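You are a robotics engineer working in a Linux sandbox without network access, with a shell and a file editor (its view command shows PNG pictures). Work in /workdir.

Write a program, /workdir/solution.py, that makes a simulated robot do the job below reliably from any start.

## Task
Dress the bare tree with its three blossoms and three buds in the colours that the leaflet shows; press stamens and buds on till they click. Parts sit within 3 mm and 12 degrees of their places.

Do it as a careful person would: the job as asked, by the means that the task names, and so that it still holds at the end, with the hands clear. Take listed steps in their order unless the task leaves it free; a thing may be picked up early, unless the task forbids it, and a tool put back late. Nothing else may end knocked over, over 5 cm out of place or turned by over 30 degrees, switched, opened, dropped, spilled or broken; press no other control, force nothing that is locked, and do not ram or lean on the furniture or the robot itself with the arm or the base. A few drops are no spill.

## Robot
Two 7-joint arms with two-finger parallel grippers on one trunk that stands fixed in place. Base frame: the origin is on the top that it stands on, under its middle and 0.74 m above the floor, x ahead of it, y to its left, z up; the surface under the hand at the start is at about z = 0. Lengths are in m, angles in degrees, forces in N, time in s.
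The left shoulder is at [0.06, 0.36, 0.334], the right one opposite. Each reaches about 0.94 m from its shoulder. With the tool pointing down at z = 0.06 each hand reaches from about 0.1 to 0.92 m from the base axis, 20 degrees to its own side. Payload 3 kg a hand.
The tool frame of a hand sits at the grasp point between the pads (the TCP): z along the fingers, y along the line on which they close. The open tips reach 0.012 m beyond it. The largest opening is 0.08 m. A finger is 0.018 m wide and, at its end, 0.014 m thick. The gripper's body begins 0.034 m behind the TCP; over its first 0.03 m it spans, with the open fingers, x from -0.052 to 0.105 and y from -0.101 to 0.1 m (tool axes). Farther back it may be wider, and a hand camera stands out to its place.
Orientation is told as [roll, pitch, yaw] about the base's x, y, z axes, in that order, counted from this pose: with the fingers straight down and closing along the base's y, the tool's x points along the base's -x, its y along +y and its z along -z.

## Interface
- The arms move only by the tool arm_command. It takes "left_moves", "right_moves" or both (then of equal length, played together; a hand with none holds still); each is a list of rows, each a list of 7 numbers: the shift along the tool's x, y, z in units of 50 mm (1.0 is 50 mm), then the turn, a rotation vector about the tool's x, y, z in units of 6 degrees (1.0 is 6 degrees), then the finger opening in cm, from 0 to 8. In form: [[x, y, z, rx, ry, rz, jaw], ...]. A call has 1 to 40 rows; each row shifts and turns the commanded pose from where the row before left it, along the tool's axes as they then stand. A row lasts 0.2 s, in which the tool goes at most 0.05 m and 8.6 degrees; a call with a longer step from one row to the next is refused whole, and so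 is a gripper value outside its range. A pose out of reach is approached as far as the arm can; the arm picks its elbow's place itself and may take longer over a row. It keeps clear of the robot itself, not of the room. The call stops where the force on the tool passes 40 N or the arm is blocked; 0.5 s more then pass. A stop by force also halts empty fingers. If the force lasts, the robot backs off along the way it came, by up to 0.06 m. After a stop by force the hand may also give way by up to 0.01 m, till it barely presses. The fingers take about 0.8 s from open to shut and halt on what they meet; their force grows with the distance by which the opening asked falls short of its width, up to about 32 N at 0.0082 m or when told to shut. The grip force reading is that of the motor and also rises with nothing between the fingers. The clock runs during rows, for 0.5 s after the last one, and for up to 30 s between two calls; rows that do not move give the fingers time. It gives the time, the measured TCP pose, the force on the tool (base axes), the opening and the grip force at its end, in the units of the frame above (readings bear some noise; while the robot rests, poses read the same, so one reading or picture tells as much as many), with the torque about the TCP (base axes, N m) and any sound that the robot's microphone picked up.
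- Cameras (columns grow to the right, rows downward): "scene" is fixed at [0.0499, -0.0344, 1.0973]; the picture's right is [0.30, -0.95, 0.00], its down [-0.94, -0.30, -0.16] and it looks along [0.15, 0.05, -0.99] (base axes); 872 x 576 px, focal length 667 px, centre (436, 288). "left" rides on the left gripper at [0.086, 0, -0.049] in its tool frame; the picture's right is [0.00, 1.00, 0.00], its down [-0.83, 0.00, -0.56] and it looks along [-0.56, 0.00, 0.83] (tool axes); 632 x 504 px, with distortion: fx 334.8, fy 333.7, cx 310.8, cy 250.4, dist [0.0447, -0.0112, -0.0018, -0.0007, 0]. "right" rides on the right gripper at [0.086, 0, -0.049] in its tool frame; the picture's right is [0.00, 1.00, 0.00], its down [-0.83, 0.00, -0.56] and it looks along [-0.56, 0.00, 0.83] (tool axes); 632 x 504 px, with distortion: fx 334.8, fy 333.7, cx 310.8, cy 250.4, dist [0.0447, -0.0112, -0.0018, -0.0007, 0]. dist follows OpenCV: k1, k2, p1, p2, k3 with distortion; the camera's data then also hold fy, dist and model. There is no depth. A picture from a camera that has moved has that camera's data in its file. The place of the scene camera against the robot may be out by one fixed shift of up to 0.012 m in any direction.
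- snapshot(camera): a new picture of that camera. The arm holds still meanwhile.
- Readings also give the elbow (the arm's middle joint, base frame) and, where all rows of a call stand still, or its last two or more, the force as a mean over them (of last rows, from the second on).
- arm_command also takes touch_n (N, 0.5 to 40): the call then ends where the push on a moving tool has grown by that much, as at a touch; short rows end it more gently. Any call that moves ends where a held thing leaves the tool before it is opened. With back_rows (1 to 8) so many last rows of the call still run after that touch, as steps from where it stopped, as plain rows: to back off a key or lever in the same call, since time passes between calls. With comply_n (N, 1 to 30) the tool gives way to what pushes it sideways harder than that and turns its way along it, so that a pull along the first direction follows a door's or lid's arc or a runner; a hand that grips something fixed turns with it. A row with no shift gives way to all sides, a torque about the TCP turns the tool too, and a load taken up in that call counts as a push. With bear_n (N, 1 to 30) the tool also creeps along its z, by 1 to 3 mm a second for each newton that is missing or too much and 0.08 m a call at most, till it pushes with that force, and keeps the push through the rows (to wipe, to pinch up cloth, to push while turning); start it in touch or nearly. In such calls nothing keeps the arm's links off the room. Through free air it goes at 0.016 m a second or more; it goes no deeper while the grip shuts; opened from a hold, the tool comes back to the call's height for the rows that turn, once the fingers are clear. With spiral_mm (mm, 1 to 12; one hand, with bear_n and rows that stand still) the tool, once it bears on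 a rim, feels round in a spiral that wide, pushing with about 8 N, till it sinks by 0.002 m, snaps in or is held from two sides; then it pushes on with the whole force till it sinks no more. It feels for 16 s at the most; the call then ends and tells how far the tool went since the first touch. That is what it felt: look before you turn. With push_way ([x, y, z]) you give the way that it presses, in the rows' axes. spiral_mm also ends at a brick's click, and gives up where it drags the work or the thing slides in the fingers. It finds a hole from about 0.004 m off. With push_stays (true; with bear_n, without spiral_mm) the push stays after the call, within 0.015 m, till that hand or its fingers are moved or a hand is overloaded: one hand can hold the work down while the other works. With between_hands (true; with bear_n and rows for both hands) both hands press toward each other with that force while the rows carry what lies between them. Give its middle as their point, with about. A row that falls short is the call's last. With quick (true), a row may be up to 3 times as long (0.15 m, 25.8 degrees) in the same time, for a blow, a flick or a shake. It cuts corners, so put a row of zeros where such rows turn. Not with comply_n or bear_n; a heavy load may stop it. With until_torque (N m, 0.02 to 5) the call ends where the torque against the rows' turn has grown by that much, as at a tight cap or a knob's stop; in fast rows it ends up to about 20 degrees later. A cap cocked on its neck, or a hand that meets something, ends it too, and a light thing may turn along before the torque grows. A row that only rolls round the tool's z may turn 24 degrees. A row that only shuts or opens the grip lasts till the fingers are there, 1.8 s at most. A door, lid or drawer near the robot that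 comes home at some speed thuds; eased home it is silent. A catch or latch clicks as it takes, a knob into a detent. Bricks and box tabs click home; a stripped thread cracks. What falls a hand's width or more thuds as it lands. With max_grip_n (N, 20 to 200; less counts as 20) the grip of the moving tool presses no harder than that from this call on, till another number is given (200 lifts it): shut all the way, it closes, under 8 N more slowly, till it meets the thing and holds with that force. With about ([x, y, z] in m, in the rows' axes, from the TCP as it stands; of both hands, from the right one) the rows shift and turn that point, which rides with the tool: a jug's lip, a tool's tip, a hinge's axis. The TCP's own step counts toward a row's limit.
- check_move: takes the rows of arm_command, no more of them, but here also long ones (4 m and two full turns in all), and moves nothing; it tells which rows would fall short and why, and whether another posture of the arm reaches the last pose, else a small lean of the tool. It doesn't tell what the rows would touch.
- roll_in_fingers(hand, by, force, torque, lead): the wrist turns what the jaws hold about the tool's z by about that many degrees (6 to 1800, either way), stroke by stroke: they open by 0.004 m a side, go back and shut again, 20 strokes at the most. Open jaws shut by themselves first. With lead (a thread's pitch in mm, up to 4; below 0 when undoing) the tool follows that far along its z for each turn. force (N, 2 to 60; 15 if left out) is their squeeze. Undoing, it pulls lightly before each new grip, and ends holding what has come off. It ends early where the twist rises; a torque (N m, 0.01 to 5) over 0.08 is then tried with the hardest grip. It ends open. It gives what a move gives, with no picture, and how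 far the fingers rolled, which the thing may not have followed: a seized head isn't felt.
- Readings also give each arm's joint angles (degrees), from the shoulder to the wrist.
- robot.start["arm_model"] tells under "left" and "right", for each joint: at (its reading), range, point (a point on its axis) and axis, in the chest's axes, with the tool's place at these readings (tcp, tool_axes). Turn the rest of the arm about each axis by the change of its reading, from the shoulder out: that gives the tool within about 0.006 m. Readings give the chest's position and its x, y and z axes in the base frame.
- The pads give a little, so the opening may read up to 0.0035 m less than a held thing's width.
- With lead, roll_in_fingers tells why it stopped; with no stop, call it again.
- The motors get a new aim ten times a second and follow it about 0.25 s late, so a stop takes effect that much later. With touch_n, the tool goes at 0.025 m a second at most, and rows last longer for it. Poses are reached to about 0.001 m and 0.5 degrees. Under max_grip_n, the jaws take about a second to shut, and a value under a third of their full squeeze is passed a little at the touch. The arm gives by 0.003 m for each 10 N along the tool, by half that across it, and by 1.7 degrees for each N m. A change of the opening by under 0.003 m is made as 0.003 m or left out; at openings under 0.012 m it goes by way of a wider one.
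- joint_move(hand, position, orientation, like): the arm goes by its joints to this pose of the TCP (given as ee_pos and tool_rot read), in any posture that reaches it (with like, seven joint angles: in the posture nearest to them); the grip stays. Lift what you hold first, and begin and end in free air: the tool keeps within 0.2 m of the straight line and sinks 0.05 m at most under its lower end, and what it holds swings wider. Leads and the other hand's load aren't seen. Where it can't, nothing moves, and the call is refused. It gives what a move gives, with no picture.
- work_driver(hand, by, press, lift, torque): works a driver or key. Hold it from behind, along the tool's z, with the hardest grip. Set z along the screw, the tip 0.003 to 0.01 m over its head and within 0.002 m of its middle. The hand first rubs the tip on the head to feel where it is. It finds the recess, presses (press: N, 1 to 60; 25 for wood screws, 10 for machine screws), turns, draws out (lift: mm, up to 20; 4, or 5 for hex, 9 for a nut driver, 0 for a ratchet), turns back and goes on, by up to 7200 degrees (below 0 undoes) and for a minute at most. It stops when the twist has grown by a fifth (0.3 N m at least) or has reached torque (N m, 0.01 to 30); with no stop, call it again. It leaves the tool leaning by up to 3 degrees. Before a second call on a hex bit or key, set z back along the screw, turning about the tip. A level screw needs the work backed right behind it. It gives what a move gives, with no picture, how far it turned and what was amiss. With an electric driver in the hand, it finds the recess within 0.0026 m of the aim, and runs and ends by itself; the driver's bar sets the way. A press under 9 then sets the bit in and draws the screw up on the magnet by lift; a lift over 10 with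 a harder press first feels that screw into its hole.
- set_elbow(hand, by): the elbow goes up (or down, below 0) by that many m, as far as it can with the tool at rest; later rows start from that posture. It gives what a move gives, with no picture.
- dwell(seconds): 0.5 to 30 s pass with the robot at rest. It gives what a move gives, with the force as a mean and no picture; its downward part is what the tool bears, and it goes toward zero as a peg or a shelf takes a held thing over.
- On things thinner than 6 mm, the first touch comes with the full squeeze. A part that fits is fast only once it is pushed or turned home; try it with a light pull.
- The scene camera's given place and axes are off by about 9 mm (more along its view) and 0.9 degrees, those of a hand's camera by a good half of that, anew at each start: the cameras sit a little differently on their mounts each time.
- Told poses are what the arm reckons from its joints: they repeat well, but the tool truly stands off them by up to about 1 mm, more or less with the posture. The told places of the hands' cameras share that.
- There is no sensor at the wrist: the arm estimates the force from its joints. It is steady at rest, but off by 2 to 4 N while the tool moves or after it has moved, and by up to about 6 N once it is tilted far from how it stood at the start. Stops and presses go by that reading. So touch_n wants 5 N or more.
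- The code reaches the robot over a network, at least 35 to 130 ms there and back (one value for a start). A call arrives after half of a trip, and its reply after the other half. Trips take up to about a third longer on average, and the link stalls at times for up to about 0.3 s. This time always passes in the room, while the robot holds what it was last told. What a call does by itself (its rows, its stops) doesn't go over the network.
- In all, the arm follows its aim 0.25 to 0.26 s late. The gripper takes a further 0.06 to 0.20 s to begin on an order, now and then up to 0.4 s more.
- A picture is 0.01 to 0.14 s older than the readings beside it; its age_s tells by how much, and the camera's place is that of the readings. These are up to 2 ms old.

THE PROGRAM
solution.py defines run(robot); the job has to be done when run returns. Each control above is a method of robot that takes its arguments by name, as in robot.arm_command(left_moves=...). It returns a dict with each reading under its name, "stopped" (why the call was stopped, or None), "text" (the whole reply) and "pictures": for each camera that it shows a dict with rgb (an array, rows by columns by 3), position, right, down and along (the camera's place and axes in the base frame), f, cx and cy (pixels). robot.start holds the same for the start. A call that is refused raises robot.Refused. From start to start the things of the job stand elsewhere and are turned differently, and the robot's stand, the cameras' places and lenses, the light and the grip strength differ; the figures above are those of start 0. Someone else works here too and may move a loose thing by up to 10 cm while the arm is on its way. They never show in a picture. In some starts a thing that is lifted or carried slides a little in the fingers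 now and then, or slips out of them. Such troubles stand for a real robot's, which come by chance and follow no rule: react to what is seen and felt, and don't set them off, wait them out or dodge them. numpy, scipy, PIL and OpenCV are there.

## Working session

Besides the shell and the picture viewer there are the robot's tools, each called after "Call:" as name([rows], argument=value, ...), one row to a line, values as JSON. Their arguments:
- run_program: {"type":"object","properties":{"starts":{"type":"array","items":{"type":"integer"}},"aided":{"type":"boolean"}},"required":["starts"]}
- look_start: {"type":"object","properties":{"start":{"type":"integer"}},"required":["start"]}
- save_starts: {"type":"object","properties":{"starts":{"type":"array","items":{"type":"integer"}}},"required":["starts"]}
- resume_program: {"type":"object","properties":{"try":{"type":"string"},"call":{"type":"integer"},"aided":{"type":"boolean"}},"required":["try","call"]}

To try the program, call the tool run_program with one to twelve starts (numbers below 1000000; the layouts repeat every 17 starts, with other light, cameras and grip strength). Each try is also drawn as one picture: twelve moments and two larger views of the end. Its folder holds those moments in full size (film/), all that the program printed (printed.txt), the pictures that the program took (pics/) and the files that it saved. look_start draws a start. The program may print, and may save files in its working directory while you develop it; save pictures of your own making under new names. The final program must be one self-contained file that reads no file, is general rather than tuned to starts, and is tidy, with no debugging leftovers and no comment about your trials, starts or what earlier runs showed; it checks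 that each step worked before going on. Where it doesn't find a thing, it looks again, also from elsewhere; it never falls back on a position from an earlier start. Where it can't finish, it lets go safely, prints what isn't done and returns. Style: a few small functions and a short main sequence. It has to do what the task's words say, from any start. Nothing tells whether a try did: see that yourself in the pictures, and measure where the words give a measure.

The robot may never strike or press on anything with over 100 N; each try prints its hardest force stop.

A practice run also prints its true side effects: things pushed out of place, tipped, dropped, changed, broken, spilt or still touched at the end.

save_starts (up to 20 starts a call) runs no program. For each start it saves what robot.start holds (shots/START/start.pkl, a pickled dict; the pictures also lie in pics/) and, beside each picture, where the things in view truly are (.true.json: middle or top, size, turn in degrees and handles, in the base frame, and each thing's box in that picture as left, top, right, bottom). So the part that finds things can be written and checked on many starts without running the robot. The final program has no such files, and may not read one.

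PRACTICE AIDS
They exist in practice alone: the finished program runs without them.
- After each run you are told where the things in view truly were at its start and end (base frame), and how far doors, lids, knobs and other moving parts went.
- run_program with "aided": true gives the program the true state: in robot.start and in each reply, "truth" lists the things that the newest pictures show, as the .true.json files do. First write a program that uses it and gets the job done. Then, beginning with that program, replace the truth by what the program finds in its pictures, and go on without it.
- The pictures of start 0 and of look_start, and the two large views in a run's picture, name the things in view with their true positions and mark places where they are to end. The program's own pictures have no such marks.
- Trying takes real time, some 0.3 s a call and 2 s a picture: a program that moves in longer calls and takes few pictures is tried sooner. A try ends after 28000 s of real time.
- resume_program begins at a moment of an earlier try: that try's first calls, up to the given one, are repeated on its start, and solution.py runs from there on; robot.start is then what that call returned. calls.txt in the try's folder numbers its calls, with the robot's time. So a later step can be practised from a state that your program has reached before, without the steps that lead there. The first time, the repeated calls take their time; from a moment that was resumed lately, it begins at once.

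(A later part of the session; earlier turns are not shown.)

```bash
cd /workdir && ls && wc -l src/*.py && cat mk.sh && cat src/a_base.py src/b_fit.py
```

```text
aim_test.py
bal.py
base.py
bf.py
cal.py
ed.py
exp1.py
exp2.py
exp3.py
exp4.py
exp5.py
exp6.py
exp7.py
exp8.py
exp9.py
flip.py
flip2.py
fn.sh
geo.py
grip_map.py
jm.py
lg.sh
lib.py
main.py
mk.sh
mont.py
ph0.py
ph1.py
pics
plan_test.py
runs
sheet.py
shots
show.py
sm.py
solution.py
src
start0
t.py
t2.py
tmp
  327 src/a_base.py
  191 src/b_fit.py
   56 src/c_scene.py
  215 src/d_parts.py
   87 src/dev.py
  249 src/e_world.py
  171 src/f_look.py
  228 src/g_grip.py
  122 src/h_mount.py
 1646 total
#!/bin/bash
# mk.sh final | mk.sh dev [run/world/N] [extra.py]
cat src/[a-z]_*.py main.py > solution.py
if [ "$1" != final ]; then
  cat src/dev.py >> solution.py; echo "_dev_setup()" >> solution.py
  [ -n "$2" ] && echo "RESUME = '/workdir/runs/$2.pkl'" >> solution.py
  [ -n "$3" ] && cat $3 >> solution.py
fi
python -c "import ast;ast.parse(open('solution.py').read())" && wc -l solution.py
"""Dress the blossom tree as its leaflet shows.

The hand cameras survey the table, read the leaflet and are calibrated on the pot's gravel.
Each part is then stood upright on a free spot if need be, gripped from above, measured in
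the fingers and put on its peg; stamens and buds are pressed till they click.
Lengths are in metres and angles in degrees.
"""
import functools
import itertools
from dataclasses import dataclass, replace

import cv2
import numpy as np
from scipy.optimize import least_squares
from scipy.sparse.csgraph import dijkstra
from scipy.spatial.transform import Rotation

UP = np.array([0.0, 0.0, 1.0])
TOOL_DOWN = np.diag([-1.0, 1.0, -1.0])
CAMERA_AT = np.array([0.086, 0.0, -0.049])
CAMERA_LOOKS = np.array([-0.5625, 0.0, 0.8268])
TIP = 0.012


class Trouble(Exception):
    """A step did not work out; the caller looks again and tries anew."""


class Upset(Trouble):
    """The tree or something else that stands in the way is not where it was."""


# ---------------------------------------------------------------- geometry

def unit(v):
    v = np.asarray(v, float)
    return v / np.linalg.norm(v, axis=-1, keepdims=True)


def length(v):
    return np.linalg.norm(v, axis=-1)


def angle(a, b):
    return np.degrees(np.arccos(np.clip(np.sum(unit(a) * unit(b), -1), -1, 1)))


def heading(v):
    return np.degrees(np.arctan2(v[..., 1], v[..., 0]))


def wrap(degrees, period=360):
    return (degrees + period / 2) % period - period / 2


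def turn(axis, degrees):
    return Rotation.from_rotvec(np.multiply.outer(np.radians(degrees), axis)).as_matrix()


def attitude(yaw, pitch=0.0, roll=0.0):
    """Tool axes; a positive pitch raises the camera's side of the hand."""
    angles = np.stack(np.broadcast_arrays(roll, pitch, yaw), -1)
    return Rotation.from_euler('xyz', angles, degrees=True).as_matrix() @ TOOL_DOWN


def turn_onto(old, new):
    """The shortest turn from one direction to another."""
    return turn(unit(np.cross(old, new) + [1e-9, 0, 0]), angle(old, new))


def frame_along(axis):
    return turn_onto(UP, axis)


def grid(*values):
    return np.stack(np.meshgrid(*values, indexing='ij'), -1).astype(float)


def table(*values):
    return grid(*values).reshape(-1, len(values))


def span(half, step):
    return step * np.arange(-round(half / step), round(half / step) + 1)


@dataclass
class Pose:
    """A place and its axes (as columns), or a stack of them."""
    p: np.ndarray
    R: np.ndarray

    def __getitem__(self, index):
        return Pose(self.p[index], self.R[index])

    def outer(self, points):
        return np.asarray(points) @ np.swapaxes(self.R, -1, -2) + self.p[..., None, :]

    def moved(self, change):
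        """Shifted by change[:3] and turned by the rotation vector change[3:], in its own axes."""
        return Pose(self.at(change[:3]), self.R @ Rotation.from_rotvec(change[3:6]).as_matrix())

    def at(self, point):
        return self.p + self.R @ np.asarray(point, float)

    def inner(self, points):
        return (points - self.p) @ self.R

    def __matmul__(self, other):
        return Pose(self.p + (self.R @ other.p[..., None])[..., 0], self.R @ other.R)

    @property
    def inverse(self):
        back = np.swapaxes(self.R, -1, -2)
        return Pose(-(back @ self.p[..., None])[..., 0], back)

    @property
    def axis(self):
        return self.R[..., 2]

    def shifted(self, by):
        return Pose(self.p + by, self.R)

    def backed(self, distance):
        return self.shifted(-distance * self.axis)


def stack(poses):
    return Pose(np.array([a.p for a in poses]), np.array([a.R for a in poses]))


def aimed_at(target, distance, R):
    """The tool pose with these axes whose camera sees the target from that far."""
    return Pose(target - np.asarray(distance)[..., None] * (R @ CAMERA_LOOKS) - R @ CAMERA_AT, R)


class Picture:
    """One picture with its camera; `mount` corrects the told place and axes of that camera."""

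    def __init__(self, data, mount=np.zeros(6), gains=1):
        self.rgb = cv2.GaussianBlur(np.asarray(data['rgb'], np.float32), (0, 0), 0.6) * gains
        self.focus = np.array([data['f'], data.get('fy', data['f'])])
        self.middle = np.array([data['cx'], data['cy']])
        self.dist = np.array(data.get('dist', np.zeros(5)), float)
        axes = np.column_stack([data['right'], data['down'], data['along']])
        self.told = Pose(np.array(data['position']), Rotation.from_matrix(axes).as_matrix())
        self.camera = self.told.moved(mount)

    def project(self, points):
        q = self.camera.inner(np.asarray(points))
        x, y = np.moveaxis(np.clip(q[..., :2] / np.maximum(q[..., 2:], 1e-3), -1.6, 1.6), -1, 0)
        r, (k1, k2, p1, p2, k3) = x * x + y * y, self.dist
        gain = 1 + r * (k1 + r * (k2 + r * k3))
        bent = [x * gain + 2 * p1 * x * y + p2 * (r + 2 * x * x), y * gain + p1 * (r + 2 * y * y) + 2 * p2 * x * y]
        return np.stack(bent, -1) * self.focus + self.middle

    def bearings(self, pixels):
        """Rays through the pixels, in the camera's axes."""
        flat = (np.asarray(pixels, float).reshape(-1, 1, 2) - self.middle) / self.focus
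        flat = cv2.undistortPoints(flat, np.eye(3), self.dist)[:, 0]
        return np.c_[flat, np.ones(len(flat))]

    def meet(self, bearings, height):
        rays = bearings @ self.camera.R.T
        return self.camera.p + rays * ((height - self.camera.p[2]) / np.minimum(rays[:, 2:], -1e-3))

    def on_level(self, pixels, height):
        return self.meet(self.bearings(pixels), height)

    def shows(self, pixels, margin=2):
        return np.all((pixels > margin) & (pixels < np.array(self.rgb.shape[1::-1]) - 1 - margin), -1)

    def sample(self, points):
        """The colours at a two-dimensional array of places."""
        return lookup(self.rgb, self.project(points))


def lookup(image, pixels):
    return cv2.remap(image, pixels.astype(np.float32), None, cv2.INTER_LINEAR, borderMode=cv2.BORDER_REPLICATE)


# ---------------------------------------------------------------- arms

class Chain:
    """The joints of one arm, from the robot's own model; all methods take stacks."""

    def __init__(self, start, name):
        model = start['arm_model'][name]
        chest = Pose(np.array(start['chest position']), np.array(start['chest axes']).T)
        self.rest = np.array(model['at'])
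        self.low, self.high = np.array(model['range']).T
        self.middle = (self.low + self.high) / 2
        self.points = chest.outer(model['point'])
        self.axes = unit(model['axis']) @ chest.R.T
        self.tool = Pose(chest.at(model['tcp']), chest.R @ np.array(model['tool_axes']).T)
        self.shoulder = self.points[0]
        self.sense = np.sign(self.axes[0, 2])

    def forward(self, joints):
        """Joint places, joint axes and tool poses."""
        R, shift, points, axes = np.tile(np.eye(3), (len(joints), 1, 1)), np.zeros((len(joints), 3)), [], []
        for point, axis, change in zip(self.points, self.axes, (joints - self.rest).T):
            points.append(R @ point + shift)
            axes.append(R @ axis)
            R = R @ turn(axis, change)
            shift = points[-1] - R @ point
        return np.stack(points, 1), np.stack(axes, 1), Pose(R @ self.tool.p + shift, R @ self.tool.R)

    def guess(self, poses):
        bearing = heading(poses.backed(0.2).p - self.shoulder)
        twist = self.sense * (bearing - heading(poses.R[..., 1]) + 90)
        joints = np.tile([0.0, 5, 0, 135, 0, 45, 0], (len(bearing), 1))
        joints[:, 0], joints[:, 6] = self.sense * bearing, self.middle[6] + wrap(twist - self.middle[6])
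        return joints

    def solve(self, poses, seed=None):
        """Joint angles with the elbow up and away from the limits, and whether they reach."""
        joints = self.guess(poses) if seed is None else np.array(np.broadcast_to(seed, (len(poses.p), 7)))
        tidy = np.array([0, 0, 1.0, 0, 0.4, 0, 0]) * 1e-4
        for step in range(40):
            points, axes, tool = self.forward(joints)
            twist = Rotation.from_matrix(poses.R @ tool.R.transpose(0, 2, 1)).as_rotvec()
            miss = np.c_[poses.p - tool.p, 0.3 * twist]
            slope = np.concatenate([np.cross(axes, tool.p[:, None] - points), 0.3 * axes], 2)
            over = joints - np.clip(joints, self.low + 12, self.high - 12)
            limit, ease = 2e-3 * (over != 0), 1.0 if step < 30 else 0.01
            stiff = ease * (tidy + limit) + 1e-3
            pull = (slope @ miss[..., None])[..., 0] - ease * np.radians(tidy * joints + limit * over)
            normal = slope @ slope.transpose(0, 2, 1) + stiff[:, None] * np.eye(7)
            change = np.degrees(np.linalg.solve(normal, pull[..., None])[..., 0])
            change /= np.maximum(1, abs(change).max(1, keepdims=True) / 20)
            joints = np.clip(joints + change, self.low + 3, self.high - 3)
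        return joints, length(miss) < 0.001


class Arm:
    """Commands for one hand. `state` is the newest reply, which both arms share."""

    def __init__(self, robot, name, state):
        self.robot, self.name, self.state = robot, name, state
        self.chain = Chain(robot.start, name)
        self.side = np.sign(self.chain.shoulder[1])
        self.aim, self.jaw, self.load, self.clicked = self.pose, self.width, None, False
        self.mount, self.gains, self.dead_ends = np.zeros(6), 1, []
        self.parking = Pose(np.array([0.4, 0.4 * self.side, 0.62]), attitude(0))
        self.parked_joints = self.chain.solve(stack([self.parking]))[0]

    def read(self, key):
        return np.array(self.state[f'{self.name}_{key}'], float)

    @property
    def pose(self):
        return Pose(self.read('ee_pos'), attitude(*self.read('tool_rot')[::-1]))

    @property
    def joints(self):
        return self.read('joint angles')

    @property
    def width(self):
        return float(self.read('width'))

    @property
    def push(self):
        return self.read('ft_force')[2]

    @property
    def holding(self):
        return self.load is not None and self.jaw == 0 and self.width > 0.008

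    def arrived(self, goal):
        now = self.pose
        return length(now.p - goal.p) < 0.004 and max(angle(now.R.T, goal.R.T)) < 3

    def note(self, reply, goal):
        self.state.update(reply)
        self.clicked |= any(word in str(reply.get('heard')) for word in ('snap', 'click'))
        self.aim = goal if not reply['stopped'] and self.arrived(goal) else self.pose

    def command(self, rows, goal, **options):
        moves = [[*map(float, row), float(np.clip(self.jaw * 100, 0, 8))] for row in rows]
        try:
            reply = self.robot.arm_command(**{f'{self.name}_moves': moves}, **options)
        except self.robot.Refused as refusal:
            raise Trouble(f'the {self.name} arm refuses a move: {refusal}') from None
        self.note(reply, goal)

    def glide(self, goal, step=0.012, **options):
        """Move along a straight line; tells whether the tool got there."""
        start = self.aim
        twist = Rotation.from_matrix(start.R.T @ goal.R).as_rotvec(degrees=True)
        count = int(np.clip(np.ceil(max(length(goal.p - start.p) / step, length(twist) / 4)), 1, 40))
        rows = []
        for i in range(count):
            R = start.R @ Rotation.from_rotvec(twist * i / count, degrees=True).as_matrix()
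            rows.append([*(R.T @ (goal.p - start.p) / count / 0.05), *(twist / count / 6)])
        self.command(rows, goal, **options)
        return not self.state['stopped'] and self.arrived(goal)

    def swing(self, goal, joints):
        """Move by the joints; tells whether the robot took the order."""
        angles = Rotation.from_matrix(goal.R @ TOOL_DOWN).as_euler('xyz', degrees=True)
        try:
            reply = self.robot.joint_move(hand=self.name, position=goal.p.tolist(),
                                          orientation=angles.tolist(), like=joints.tolist())
        except self.robot.Refused:
            return False
        self.note(reply, goal)
        if self.load and not self.holding:
            raise Trouble(f'the {self.load} has slipped out of the fingers')
        if reply['stopped'] or not self.arrived(goal):
            raise Upset(f'the {self.name} arm stopped on its way')
        return True

    def set_jaw(self, width):
        self.jaw = width
        self.command([np.zeros(6)], self.aim)

    def snap(self):
        return self.robot.snapshot(camera=self.name)['pictures'][self.name]

    def develop(self, shot):
        return Picture(shot, self.mount, self.gains)

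    def look(self):
        return self.develop(self.snap())

# ---------------------------------------------------------------- fitting shapes to pictures

def tints(rgb):
    """Red and blue against green, as logarithms that shade leaves nearly alone."""
    red, green, blue = np.moveaxis(np.log(rgb + 6), -1, 0)
    return red - green, blue - green


def blueness(rgb):
    red, blue = tints(rgb)
    return blue - red


def greenness(rgb):
    return -np.maximum(*tints(rgb))


def turned_body(profile):
    """Points on a body of revolution about z, from (radius, height) pairs."""
    radius, height = np.repeat(profile, 48, 0).T
    around = np.tile(np.arange(48) * np.pi / 24, len(profile))
    return np.c_[radius * np.cos(around), radius * np.sin(around), height]


def corners(half):
    return table([-1, 1], [-1, 1], [-1, 1]) * half


def outline(picture, points):
    """Evenly spread places on the silhouette of a convex body, and their outward normals."""
    pixels = picture.project(points)
    hull = cv2.convexHull(pixels.astype(np.float32), returnPoints=False)[:, 0]
    chords = pixels[np.roll(hull, -1)] - pixels[hull] + 1e-9
    run = np.r_[0, np.cumsum(length(chords))]
    stops = np.linspace(0, run[-1], int(np.clip(run[-1] / 1.5, 12, 240)), endpoint=False)
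    k = np.searchsorted(run, stops, 'right') - 1
    share = ((stops - run[k]) / length(chords[k]))[:, None]
    return points[hull[k]] * (1 - share) + points[np.roll(hull, -1)[k]] * share, unit(chords[k, ::-1] * [1, -1])


def edges(picture, score, pixels, normals, reach):
    """How far along each normal the score falls most steeply, and by how much."""
    steps = span(reach + 2, 0.5)
    values = score(lookup(picture.rgb, pixels[:, None] + steps[:, None] * normals[:, None]))
    falls = values[:, :-6] - values[:, 6:]
    k, i = np.argmax(falls[:, 1:-1], 1) + 1, np.arange(len(pixels))
    before, fall, after = falls[i, k - 1], falls[i, k], falls[i, k + 1]
    fine = np.clip((before - after) / np.minimum(before - 2 * fall + after, -1e-6), -2, 2) / 4
    return steps[3:-3][k] + fine, np.where(picture.shows(pixels), fall, 0)


def fit_outline(pictures, bodies, score, contrast, start, spread, reaches=(8, 5, 3, 2, 1.5)):
    """Move a thing made of convex bodies till its silhouette lies on the score's edges.

    `spread` is the likely error of `start` along and about its own axes. Gives the pose and
    the share of the silhouette that found an edge.
    """
    change, prior = np.zeros(6), np.diag(1 / np.r_[spread[:3], np.radians(spread[3:])].clip(1e-7) ** 2)
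    for reach in reaches:
        pose, slopes, gaps, seen = start.moved(change), [], [], []
        nudged = stack([start.moved(change + 1e-5 * step) for step in np.eye(6)])
        for picture, body in itertools.product(pictures, bodies):
            points, normals = outline(picture, pose.outer(body))
            pixels = picture.project(points)
            gap, fall = edges(picture, score, pixels, normals, reach)
            motion = picture.project(nudged.outer(pose.inner(points))) - pixels
            slopes.append((np.sum(motion * normals, -1).T / 1e-5)[fall > contrast])
            gaps.append(gap[fall > contrast])
            seen.append(picture.shows(pixels).sum())
        slope, gap, step = np.concatenate(slopes), np.concatenate(gaps), np.zeros(6)
        for _ in range(4):
            weighted = 0.5 * slope.T / (1 + ((gap - slope @ step) / (0.3 * reach)) ** 2)
            step = np.linalg.solve(weighted @ slope + prior, weighted @ gap - prior @ change)
        change = change + step
    return start.moved(change), np.sum(abs(gap - slope @ step) < 0.8) / max(sum(seen), 20)


# ---------------------------------------------------------------- the tree

GRAVEL_HALF = np.array([0.057, 0.122, 0.0])
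GRAVEL_LEVEL = 0.046


def level_pose(x, y, z, yaw=0.0):
    return Pose(np.array([x, y, z], float), turn(UP, yaw))


def in_plain_view(picture, pixels):
    """Which pixels lie in the picture and off the open fingers."""
    return picture.shows(pixels) & ((pixels[..., 1] < 365) | (abs(pixels[..., 0] - picture.middle[0]) < 125))


def top_view(picture, places):
    """The colours on a grid of places, and which of them are in plain view."""
    pixels = picture.project(places)
    return lookup(picture.rgb, pixels), in_plain_view(picture, pixels)


def best_rectangle(evidence, places, half, yaws):
    """The level pose of the rectangle that has most evidence inside and least around it."""
    step = places[1, 0, 0] - places[0, 0, 0]
    offsets = grid(*[span(length(half) + 0.03, step)] * 2, [0])[:, :, 0]
    found = []
    for yaw in yaws:
        beyond = np.max(abs(offsets @ turn(UP, yaw))[..., :2] - half[:2], -1)
        inside, around = beyond < 0, (beyond > 0) & (beyond < 0.03)
        response = cv2.filter2D(evidence, -1, inside / inside.sum() - around / around.sum(),
                                borderType=cv2.BORDER_CONSTANT)
        found.append((response.max(), yaw, *places.reshape(-1, 3)[response.argmax()]))
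    response, yaw, *place = max(found)
    return level_pose(*place, yaw), response


def find_pot(pictures):
    """The pose of the speckled gravel bed, or None."""
    places = grid(span(0.36, 0.002) + 0.35, span(0.55, 0.002), [GRAVEL_LEVEL])[:, :, 0]
    speckled, seen = 0, 0.01
    for picture in pictures:
        colours, shown = top_view(picture, places)
        light = np.log(colours.sum(-1) + 20)
        grain = cv2.medianBlur(abs(light - cv2.blur(light, (5, 5))), 5)
        speckled, seen = speckled + (grain > 0.05) * shown, seen + shown
    pot, response = best_rectangle(speckled / seen, places, GRAVEL_HALF, range(-90, 90, 5))
    return pot if response > 0.3 else None


def fit_pot(pictures, pot):
    return fit_outline(pictures, [corners(GRAVEL_HALF)], lambda rgb: -blueness(rgb), 0.2, pot,
                       [0.02, 0.02, 0, 0, 0, 5], (24, 16, 10, 6, 3, 2))


def pebbles(picture, pot, margin=0.015):
    """Bearings and descriptors of marks on the gravel."""
    places = pot.outer(grid(*[span(half + margin, 0.0004) for half in GRAVEL_HALF[:2]], [0])[:, :, 0])
    colours, shown = top_view(picture, places)
    grey = np.clip(colours.mean(-1), 0, 255).astype(np.uint8)
    marks, descriptors = cv2.SIFT_create(contrastThreshold=0.03).detectAndCompute(grey, shown.astype(np.uint8))
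    if len(marks) < 10:
        return np.zeros((0, 3)), np.zeros((0, 128), np.float32)
    return picture.bearings(picture.project(lookup(places, cv2.KeyPoint_convert(marks)[None])[0])), descriptors


def landmarks(picture, pot):
    """The marks on the gravel with their places in the pot's frame."""
    rays, signs = pebbles(picture, pot, -0.003)
    return pot.inner(picture.meet(rays, pot.p[2])), signs


def pair_up(first, second):
    pairs = cv2.BFMatcher().knnMatch(first, second, k=2) if min(len(first), len(second)) > 1 else []
    return np.array([(a.queryIdx, a.trainIdx) for a, b in pairs if a.distance < 0.7 * b.distance], int).reshape(-1, 2).T


def calibrate(pictures, pot):
    """The camera's mount and the gravel's level that make all views of the gravel agree."""
    marks, links = [pebbles(picture, pot) for picture in pictures], []
    for (one, (rays, signs)), (two, (others, counter)) in itertools.combinations(zip(pictures, marks), 2):
        i, k = pair_up(signs, counter)
        if len(i) >= 15:
            flat = [1000 * picture.meet(b, pot.p[2])[:, :2] for picture, b in ((one, rays[i]), (two, others[k]))]
            agree = cv2.findHomography(*flat, cv2.RANSAC, 0.5)[1][:, 0] > 0
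            links += [(one, rays[i][agree], two, others[k][agree])] if agree.sum() >= 12 else []
    if len(links) < 6:
        raise Trouble('the gravel is not seen well enough to calibrate a camera')

    def gaps(x):
        for picture in pictures:
            picture.camera = picture.told.moved(x)
        return np.concatenate([one.meet(a, x[6]) - two.meet(b, x[6]) for one, a, two, b in links])[:, :2].ravel()

    best = least_squares(gaps, np.r_[np.zeros(6), pot.p[2]], loss='soft_l1', f_scale=0.0003, x_scale=0.001).x
    gaps(best)
    return best[:6], best[6]


def track(picture, pot, marks):
    """The pot's pose as this one picture shows it, from the landmarks on its gravel."""
    rays, signs = pebbles(picture, pot, 0.03)
    pairs = [(pair_up(signs, known), places) for places, known in marks]
    rays, places = np.concatenate([rays[i] for (i, _), _ in pairs]), np.concatenate([p[k] for (_, k), p in pairs])
    flat = [1000 * points[:, :2] for points in (places, picture.meet(rays, pot.p[2]))]
    agree = cv2.estimateAffinePartial2D(*flat, ransacReprojThreshold=1)[1][:, 0] > 0 if len(rays) > 30 else []
    if sum(agree) < 30:
        raise Upset('the gravel is not where it was')

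    def gaps(x):
        seen = picture.camera.inner(pot.moved(x).outer(places[agree]))
        return np.r_[(seen / seen[:, 2:] - rays[agree])[:, :2].ravel(), x[2], 0.2 * x[3:5]]

    return pot.moved(least_squares(gaps, np.zeros(6), loss='soft_l1', f_scale=0.002, x_scale=0.001).x)
```

```bash
cd /workdir && cat src/c_scene.py src/d_parts.py
```

```text
# ---------------------------------------------------------------- board and leaflet

BOARD_HALF = np.array([0.15, 0.38, 0.0])
BOARD_LEVEL = 0.009
PANEL_LEVEL = 0.059
PANEL_SCALE = 0.548
PAGE = turn([0, 1, 0], -60)


def blobs(mask, least, closing=1):
    """The convex hulls of the mask's patches that cover at least so many pixels."""
    mask = cv2.morphologyEx(mask.astype(np.uint8), cv2.MORPH_CLOSE, np.ones((closing, closing)))
    hulls = map(cv2.convexHull, cv2.findContours(mask, cv2.RETR_EXTERNAL, cv2.CHAIN_APPROX_SIMPLE)[0])
    return [hull for hull in hulls if cv2.contourArea(hull) >= least]


def middle_of(hull):
    moments = cv2.moments(hull)
    return np.array([moments['m10'], moments['m01']]) / moments['m00']


def find_board(pictures, pot):
    """The pose of the grey board under the pot."""
    places = grid(span(0.3, 0.005) + pot.p[0], span(0.65, 0.005) + pot.p[1], [BOARD_LEVEL])[:, :, 0]
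    grey, seen = 0, 0.01
    for picture in pictures:
        colours, shown = top_view(picture, places)
        grey, seen = grey + (blueness(colours) > 0.07) * shown, seen + shown
    board = best_rectangle(grey / seen, places, BOARD_HALF, heading(pot.R[:, 0]) + span(6, 3))[0]
    return fit_outline(pictures, [corners(BOARD_HALF)], blueness, 0.1, board, [0.02, 0.02, 0, 0, 0, 3], (16, 8, 4, 2))


def grey_balance(pictures, places):
    """Gains that make these grey places look neutral to the camera that took the pictures."""
    views = [top_view(picture, places[None]) for picture in pictures]
    colours = np.concatenate([np.zeros((1, 3))] + [colours[shown] for colours, shown in views]) + 1
    return np.median(colours[:, 1:2] / colours, 0).astype(np.float32)


def fit_panel(pictures, start):
    frame = corners([0.0342, 0.0685, 0]) @ PAGE.T
    return fit_outline(pictures, [frame], lambda rgb: -np.log(rgb[..., 0] + 6), 0.4, start,
                       [0.02, 0.02, 0.002, 0, 0, 10], (14, 9, 5, 3, 2, 1.5))


def find_panel(pictures, pot):
    """The level pose at the middle of the leaflet's blue-framed view from above, or None."""
    fits = []
    for picture in pictures:
        for hull in blobs(blueness(picture.rgb) > 0.2, 1200, 9):
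            place = picture.on_level(middle_of(hull), PANEL_LEVEL)[0]
            if pot.inner(place)[0] > 0.1 and picture.shows(hull).all():
                fits.append(fit_panel([picture], Pose(place, pot.R)))
    panel, support = max(fits, key=lambda fit: fit[1], default=(None, 0))
    return panel if support > 0.6 else None

# ---------------------------------------------------------------- parts

@dataclass(frozen=True)
class Kind:
    """A sort of part."""
    name: str
    family: str
    profile: tuple     # (radius, height) pairs
    hold: float        # the height at which it is gripped when it stands
    side_hold: float   # the same when it lies
    steady: float      # the tilt from which it still falls upright
    rise: float        # how high its base sits over its peg's seat

    @property
    def radius(self):
        return max(radius for radius, _ in self.profile)

    @property
    def height(self):
        return self.profile[-1][1]

    @property
    def body(self):
        return turned_body(self.profile)


HUB_HEIGHT = 0.009
LARGE = Kind('large ring', 'ring', ((0.010, 0), (0.021, 0.005), (0.028, 0.014), (0.028, 0.018)), 0.019, 0.017, 95, 0)
SMALL = Kind('small ring', 'ring', ((0.008, 0), (0.015, 0.004), (0.0195, 0.011), (0.0195, 0.015)),
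             0.018, 0.014, 95, HUB_HEIGHT)
STAMEN = Kind('stamen', 'stamen', ((0.0069, 0), (0.0068, 0.0218)), 0.021, 0.016, 19, 0.018)
BUD = Kind('bud', 'bud', ((0.0074, 0), (0.0096, 0.004), (0.0104, 0.008), (0.0106, 0.016), (0.0083, 0.024), (0.0021, 0.0307)),
           0.018, 0.017, 19, 0)
HUB_TOP = turned_body([(0.0078, HUB_HEIGHT)])


@dataclass(eq=False)
class Part:
    """A part whose pose has its origin in the middle of its base."""
    kind: Kind
    colour: str
    pose: Pose
    sure: bool = False

    @property
    def middle(self):
        return self.pose.at([0, 0, self.kind.height / 2])

    @property
    def tilt(self):
        return angle(self.pose.axis, UP)

    def __str__(self):
        return f'{self.colour} {self.kind.name}'


@dataclass(frozen=True)
class Job:
    """A part that is to sit on a peg."""
    peg: int
    kind: Kind
    colour: str

    def fits(self, part):
        return (part.kind, part.colour) == (self.kind, self.colour)

    def __str__(self):
        return f'{self.colour} {self.kind.name} on peg {self.peg + 1}'


def standing(kind, middle, axis=UP):
    return Pose(middle - axis * kind.height / 2, frame_along(axis))


def limeness(rgb):
    """Naught for wood, board and paper; above it for hubs and stamens, below it for pink and red."""
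    red, blue = tints(rgb)
    return -blue - 1.5 * red


def petal_colour(colours):
    red, blue = tints(np.median(colours.reshape(-1, 3), 0))
    return 'white' if red < 0.35 else 'pink' if blue > 0.13 * red else 'red'


def circle(pose, radius, count=40):
    around = np.arange(count) * 2 * np.pi / count
    return pose.outer(radius * np.c_[np.cos(around), np.sin(around), np.zeros(count)])


def likeness_to(picture, places):
    """A score that is highest for the colour that the picture shows at these places."""
    colour = np.log(np.median(picture.sample(places[None])[0], 0) + 6)

    def likeness(rgb):
        change = np.log(rgb + 6) - colour
        return -abs(change.mean(-1)) - 4 * change.std(-1)

    return likeness


def petal_reach(picture, top, radius, slack):
    """How far the petals reach all round the z axis of `top`, sought about the given radius."""
    near, far = (picture.project(circle(top, r)) for r in (radius, radius + 0.001))
    scale, likeness = length(far - near) / 0.001, likeness_to(picture, circle(top, radius - slack - 0.002))
    return radius + edges(picture, likeness, near, unit(far - near), slack * scale.mean())[0] / scale


def ring_at(picture, hub):
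    """The ring round a hub that is seen at this place."""
    facing = Pose(hub, frame_along(unit(picture.camera.p - hub)))
    reach = np.percentile(petal_reach(picture, facing, 0.023, 0.008), 65)
    colour = petal_colour(picture.sample(circle(facing, 0.0125)[None]))
    return Part(LARGE if reach > 0.0232 else SMALL, colour, Pose(hub - HUB_HEIGHT * UP, np.eye(3)))


def sightings(picture, rest):
    """The parts in a picture, roughly placed; `rest` tells where a ray meets a loose part."""
    rgb = cv2.GaussianBlur(picture.rgb, (0, 0), 0.8)
    (red, blue), lime = tints(rgb), limeness(rgb)
    yellow = (blue < -0.55) & (red > 0) & (lime > 0.25)
    pale = (lime > 0.14) & ~cv2.dilate(np.uint8(yellow | (red < -0.2)), np.ones((5, 5))).astype(bool)
    hubs, parts = [], []
    for mark, mask in (('hub', cv2.medianBlur(np.uint8(pale), 3)), ('yellow', yellow), ('rosy', lime < -0.7)):
        for hull in blobs(mask, 30, 3):
            place = rest(picture, middle_of(hull)) if in_plain_view(picture, hull[:, 0]).all() else None
            if place is None:
                continue
            rays = unit(picture.bearings(hull))
            size = length(place - picture.camera.p) * length(rays[:, None] - rays).max()
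            if mark == 'hub' and 0.010 < size < 0.026 and cv2.contourArea(hull) > 0.04 * cv2.arcLength(hull, True) ** 2:
                hubs.append(middle_of(hull))
                parts.append(ring_at(picture, place))
            elif mark == 'yellow' and 0.011 < size < 0.05:
                parts.append(Part(STAMEN, 'yellow', standing(STAMEN, place)))
            elif mark == 'rosy' and 0.015 < size < 0.07 and all(cv2.pointPolygonTest(hull, hub, True) < -2 for hub in hubs):
                colour = petal_colour(lookup(rgb, (hull + middle_of(hull)) / 2))
                kind = BUD if size < 0.032 and colour == 'pink' else SMALL if size < 0.047 else LARGE
                parts += [Part(kind, colour, standing(kind, place))] if colour != 'white' else []
    return parts


def hubness(rgb):
    return np.clip(limeness(rgb), 0, 0.25) + 0.5 * np.log(rgb[..., 1] + 30)


def yellowness(rgb):
    return (rgb[..., 0] - rgb[..., 2]) / (rgb[..., 0].mean(1, keepdims=True) + 20)


def budness(rgb):
    """Pink or green, with the seam between the two closed up."""
    return cv2.morphologyEx(np.clip(abs(limeness(rgb)), 0, 1.2), cv2.MORPH_CLOSE, np.ones((1, 9)))


LOOKS = {'ring': (hubness, 0.08), 'stamen': (yellowness, 0.12), 'bud': (budness, 0.25)}


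def fit_part(pictures, kind, pivot, starts, spread, **options):
    """The best fit from some first guesses at the part's pose; `spread` counts in the pivot's frame."""
    body = HUB_TOP if kind.family == 'ring' else kind.body
    fits = []
    for start in starts:
        inner = pivot.inverse @ start
        pose, support = fit_outline(pictures, [inner.outer(body)], *LOOKS[kind.family], pivot, spread, **options)
        fits.append((pose @ inner, support))
    return max(fits, key=lambda fit: fit[1])


def beads(pictures, pose):
    """How orange the rim of a stamen is at the end that the pose takes for its top."""
    rim = circle(pose @ Pose(0.021 * UP, np.eye(3)), 0.0058)
    return sum(np.sort(tints(picture.sample(rim[None])[0])[0])[-14:].mean() for picture in pictures)


def misfit(pictures, ring):
    """By how many pixels the outline of the ring misses the edge of the petals."""
    misses = []
    for picture in pictures:
        points, normals = outline(picture, ring.pose.outer(ring.kind.body))
        likeness = likeness_to(picture, circle(ring.pose @ Pose(0.005 * UP, np.eye(3)), 0.013))
        misses.append(abs(edges(picture, likeness, picture.project(points), normals, 10)[0]).mean())
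    return np.mean(misses)


def crossing(pictures, places):
    """The point nearest to the rays from the cameras through these places, and its distance from them."""
    eyes = np.array([picture.camera.p for picture in pictures])
    rays = unit(np.array(places) - eyes)
    across = np.eye(3) - rays[:, :, None] * rays[:, None]
    point = np.linalg.solve(across.sum(0), np.einsum('kij,kj->i', across, eyes))
    return point, length(np.einsum('kij,kj->ki', across, point - eyes)).max()


def measure(pictures, seen):
    """The exact pose of a part from its sightings in some pictures, or None if they do not agree."""
    kind, ring = seen[0].kind, seen[0].kind.family == 'ring'
    mark = HUB_HEIGHT if ring else kind.height / 2
    point, miss = crossing(pictures, [part.pose.at(mark * UP) for part in seen])
    if miss > 0.006:
        return None
    leans = [(0, 0)] + [(lean, way) for lean in ((40,) if ring else (90,)) for way in range(0, 360, 60 if ring else 30)]
    frames = [turn(UP, way) @ turn([0, 1, 0], lean) for lean, way in leans + ([] if ring else [(180, 0)])]
    starts = [Pose(point - mark * R[:, 2], R) for R in frames]
    pose, support = fit_part(pictures, kind, Pose(point, np.eye(3)), starts, [0.005] * 3 + [30] * 3)
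    if support < 0.5:
        return None
    ends = [pose, pose @ Pose((HUB_HEIGHT if ring else kind.height) * UP, turn([1, 0, 0], 180))]
    if ring:
        best = min((Part(size, seen[0].colour, end, True) for size in (LARGE, SMALL) for end in ends),
                   key=lambda part: misfit(pictures, part))
        return best if misfit(pictures, best) < 4.5 else None
    return Part(kind, seen[0].colour, max(ends, key=lambda end: beads(pictures, end)) if kind is STAMEN else pose, True)
```

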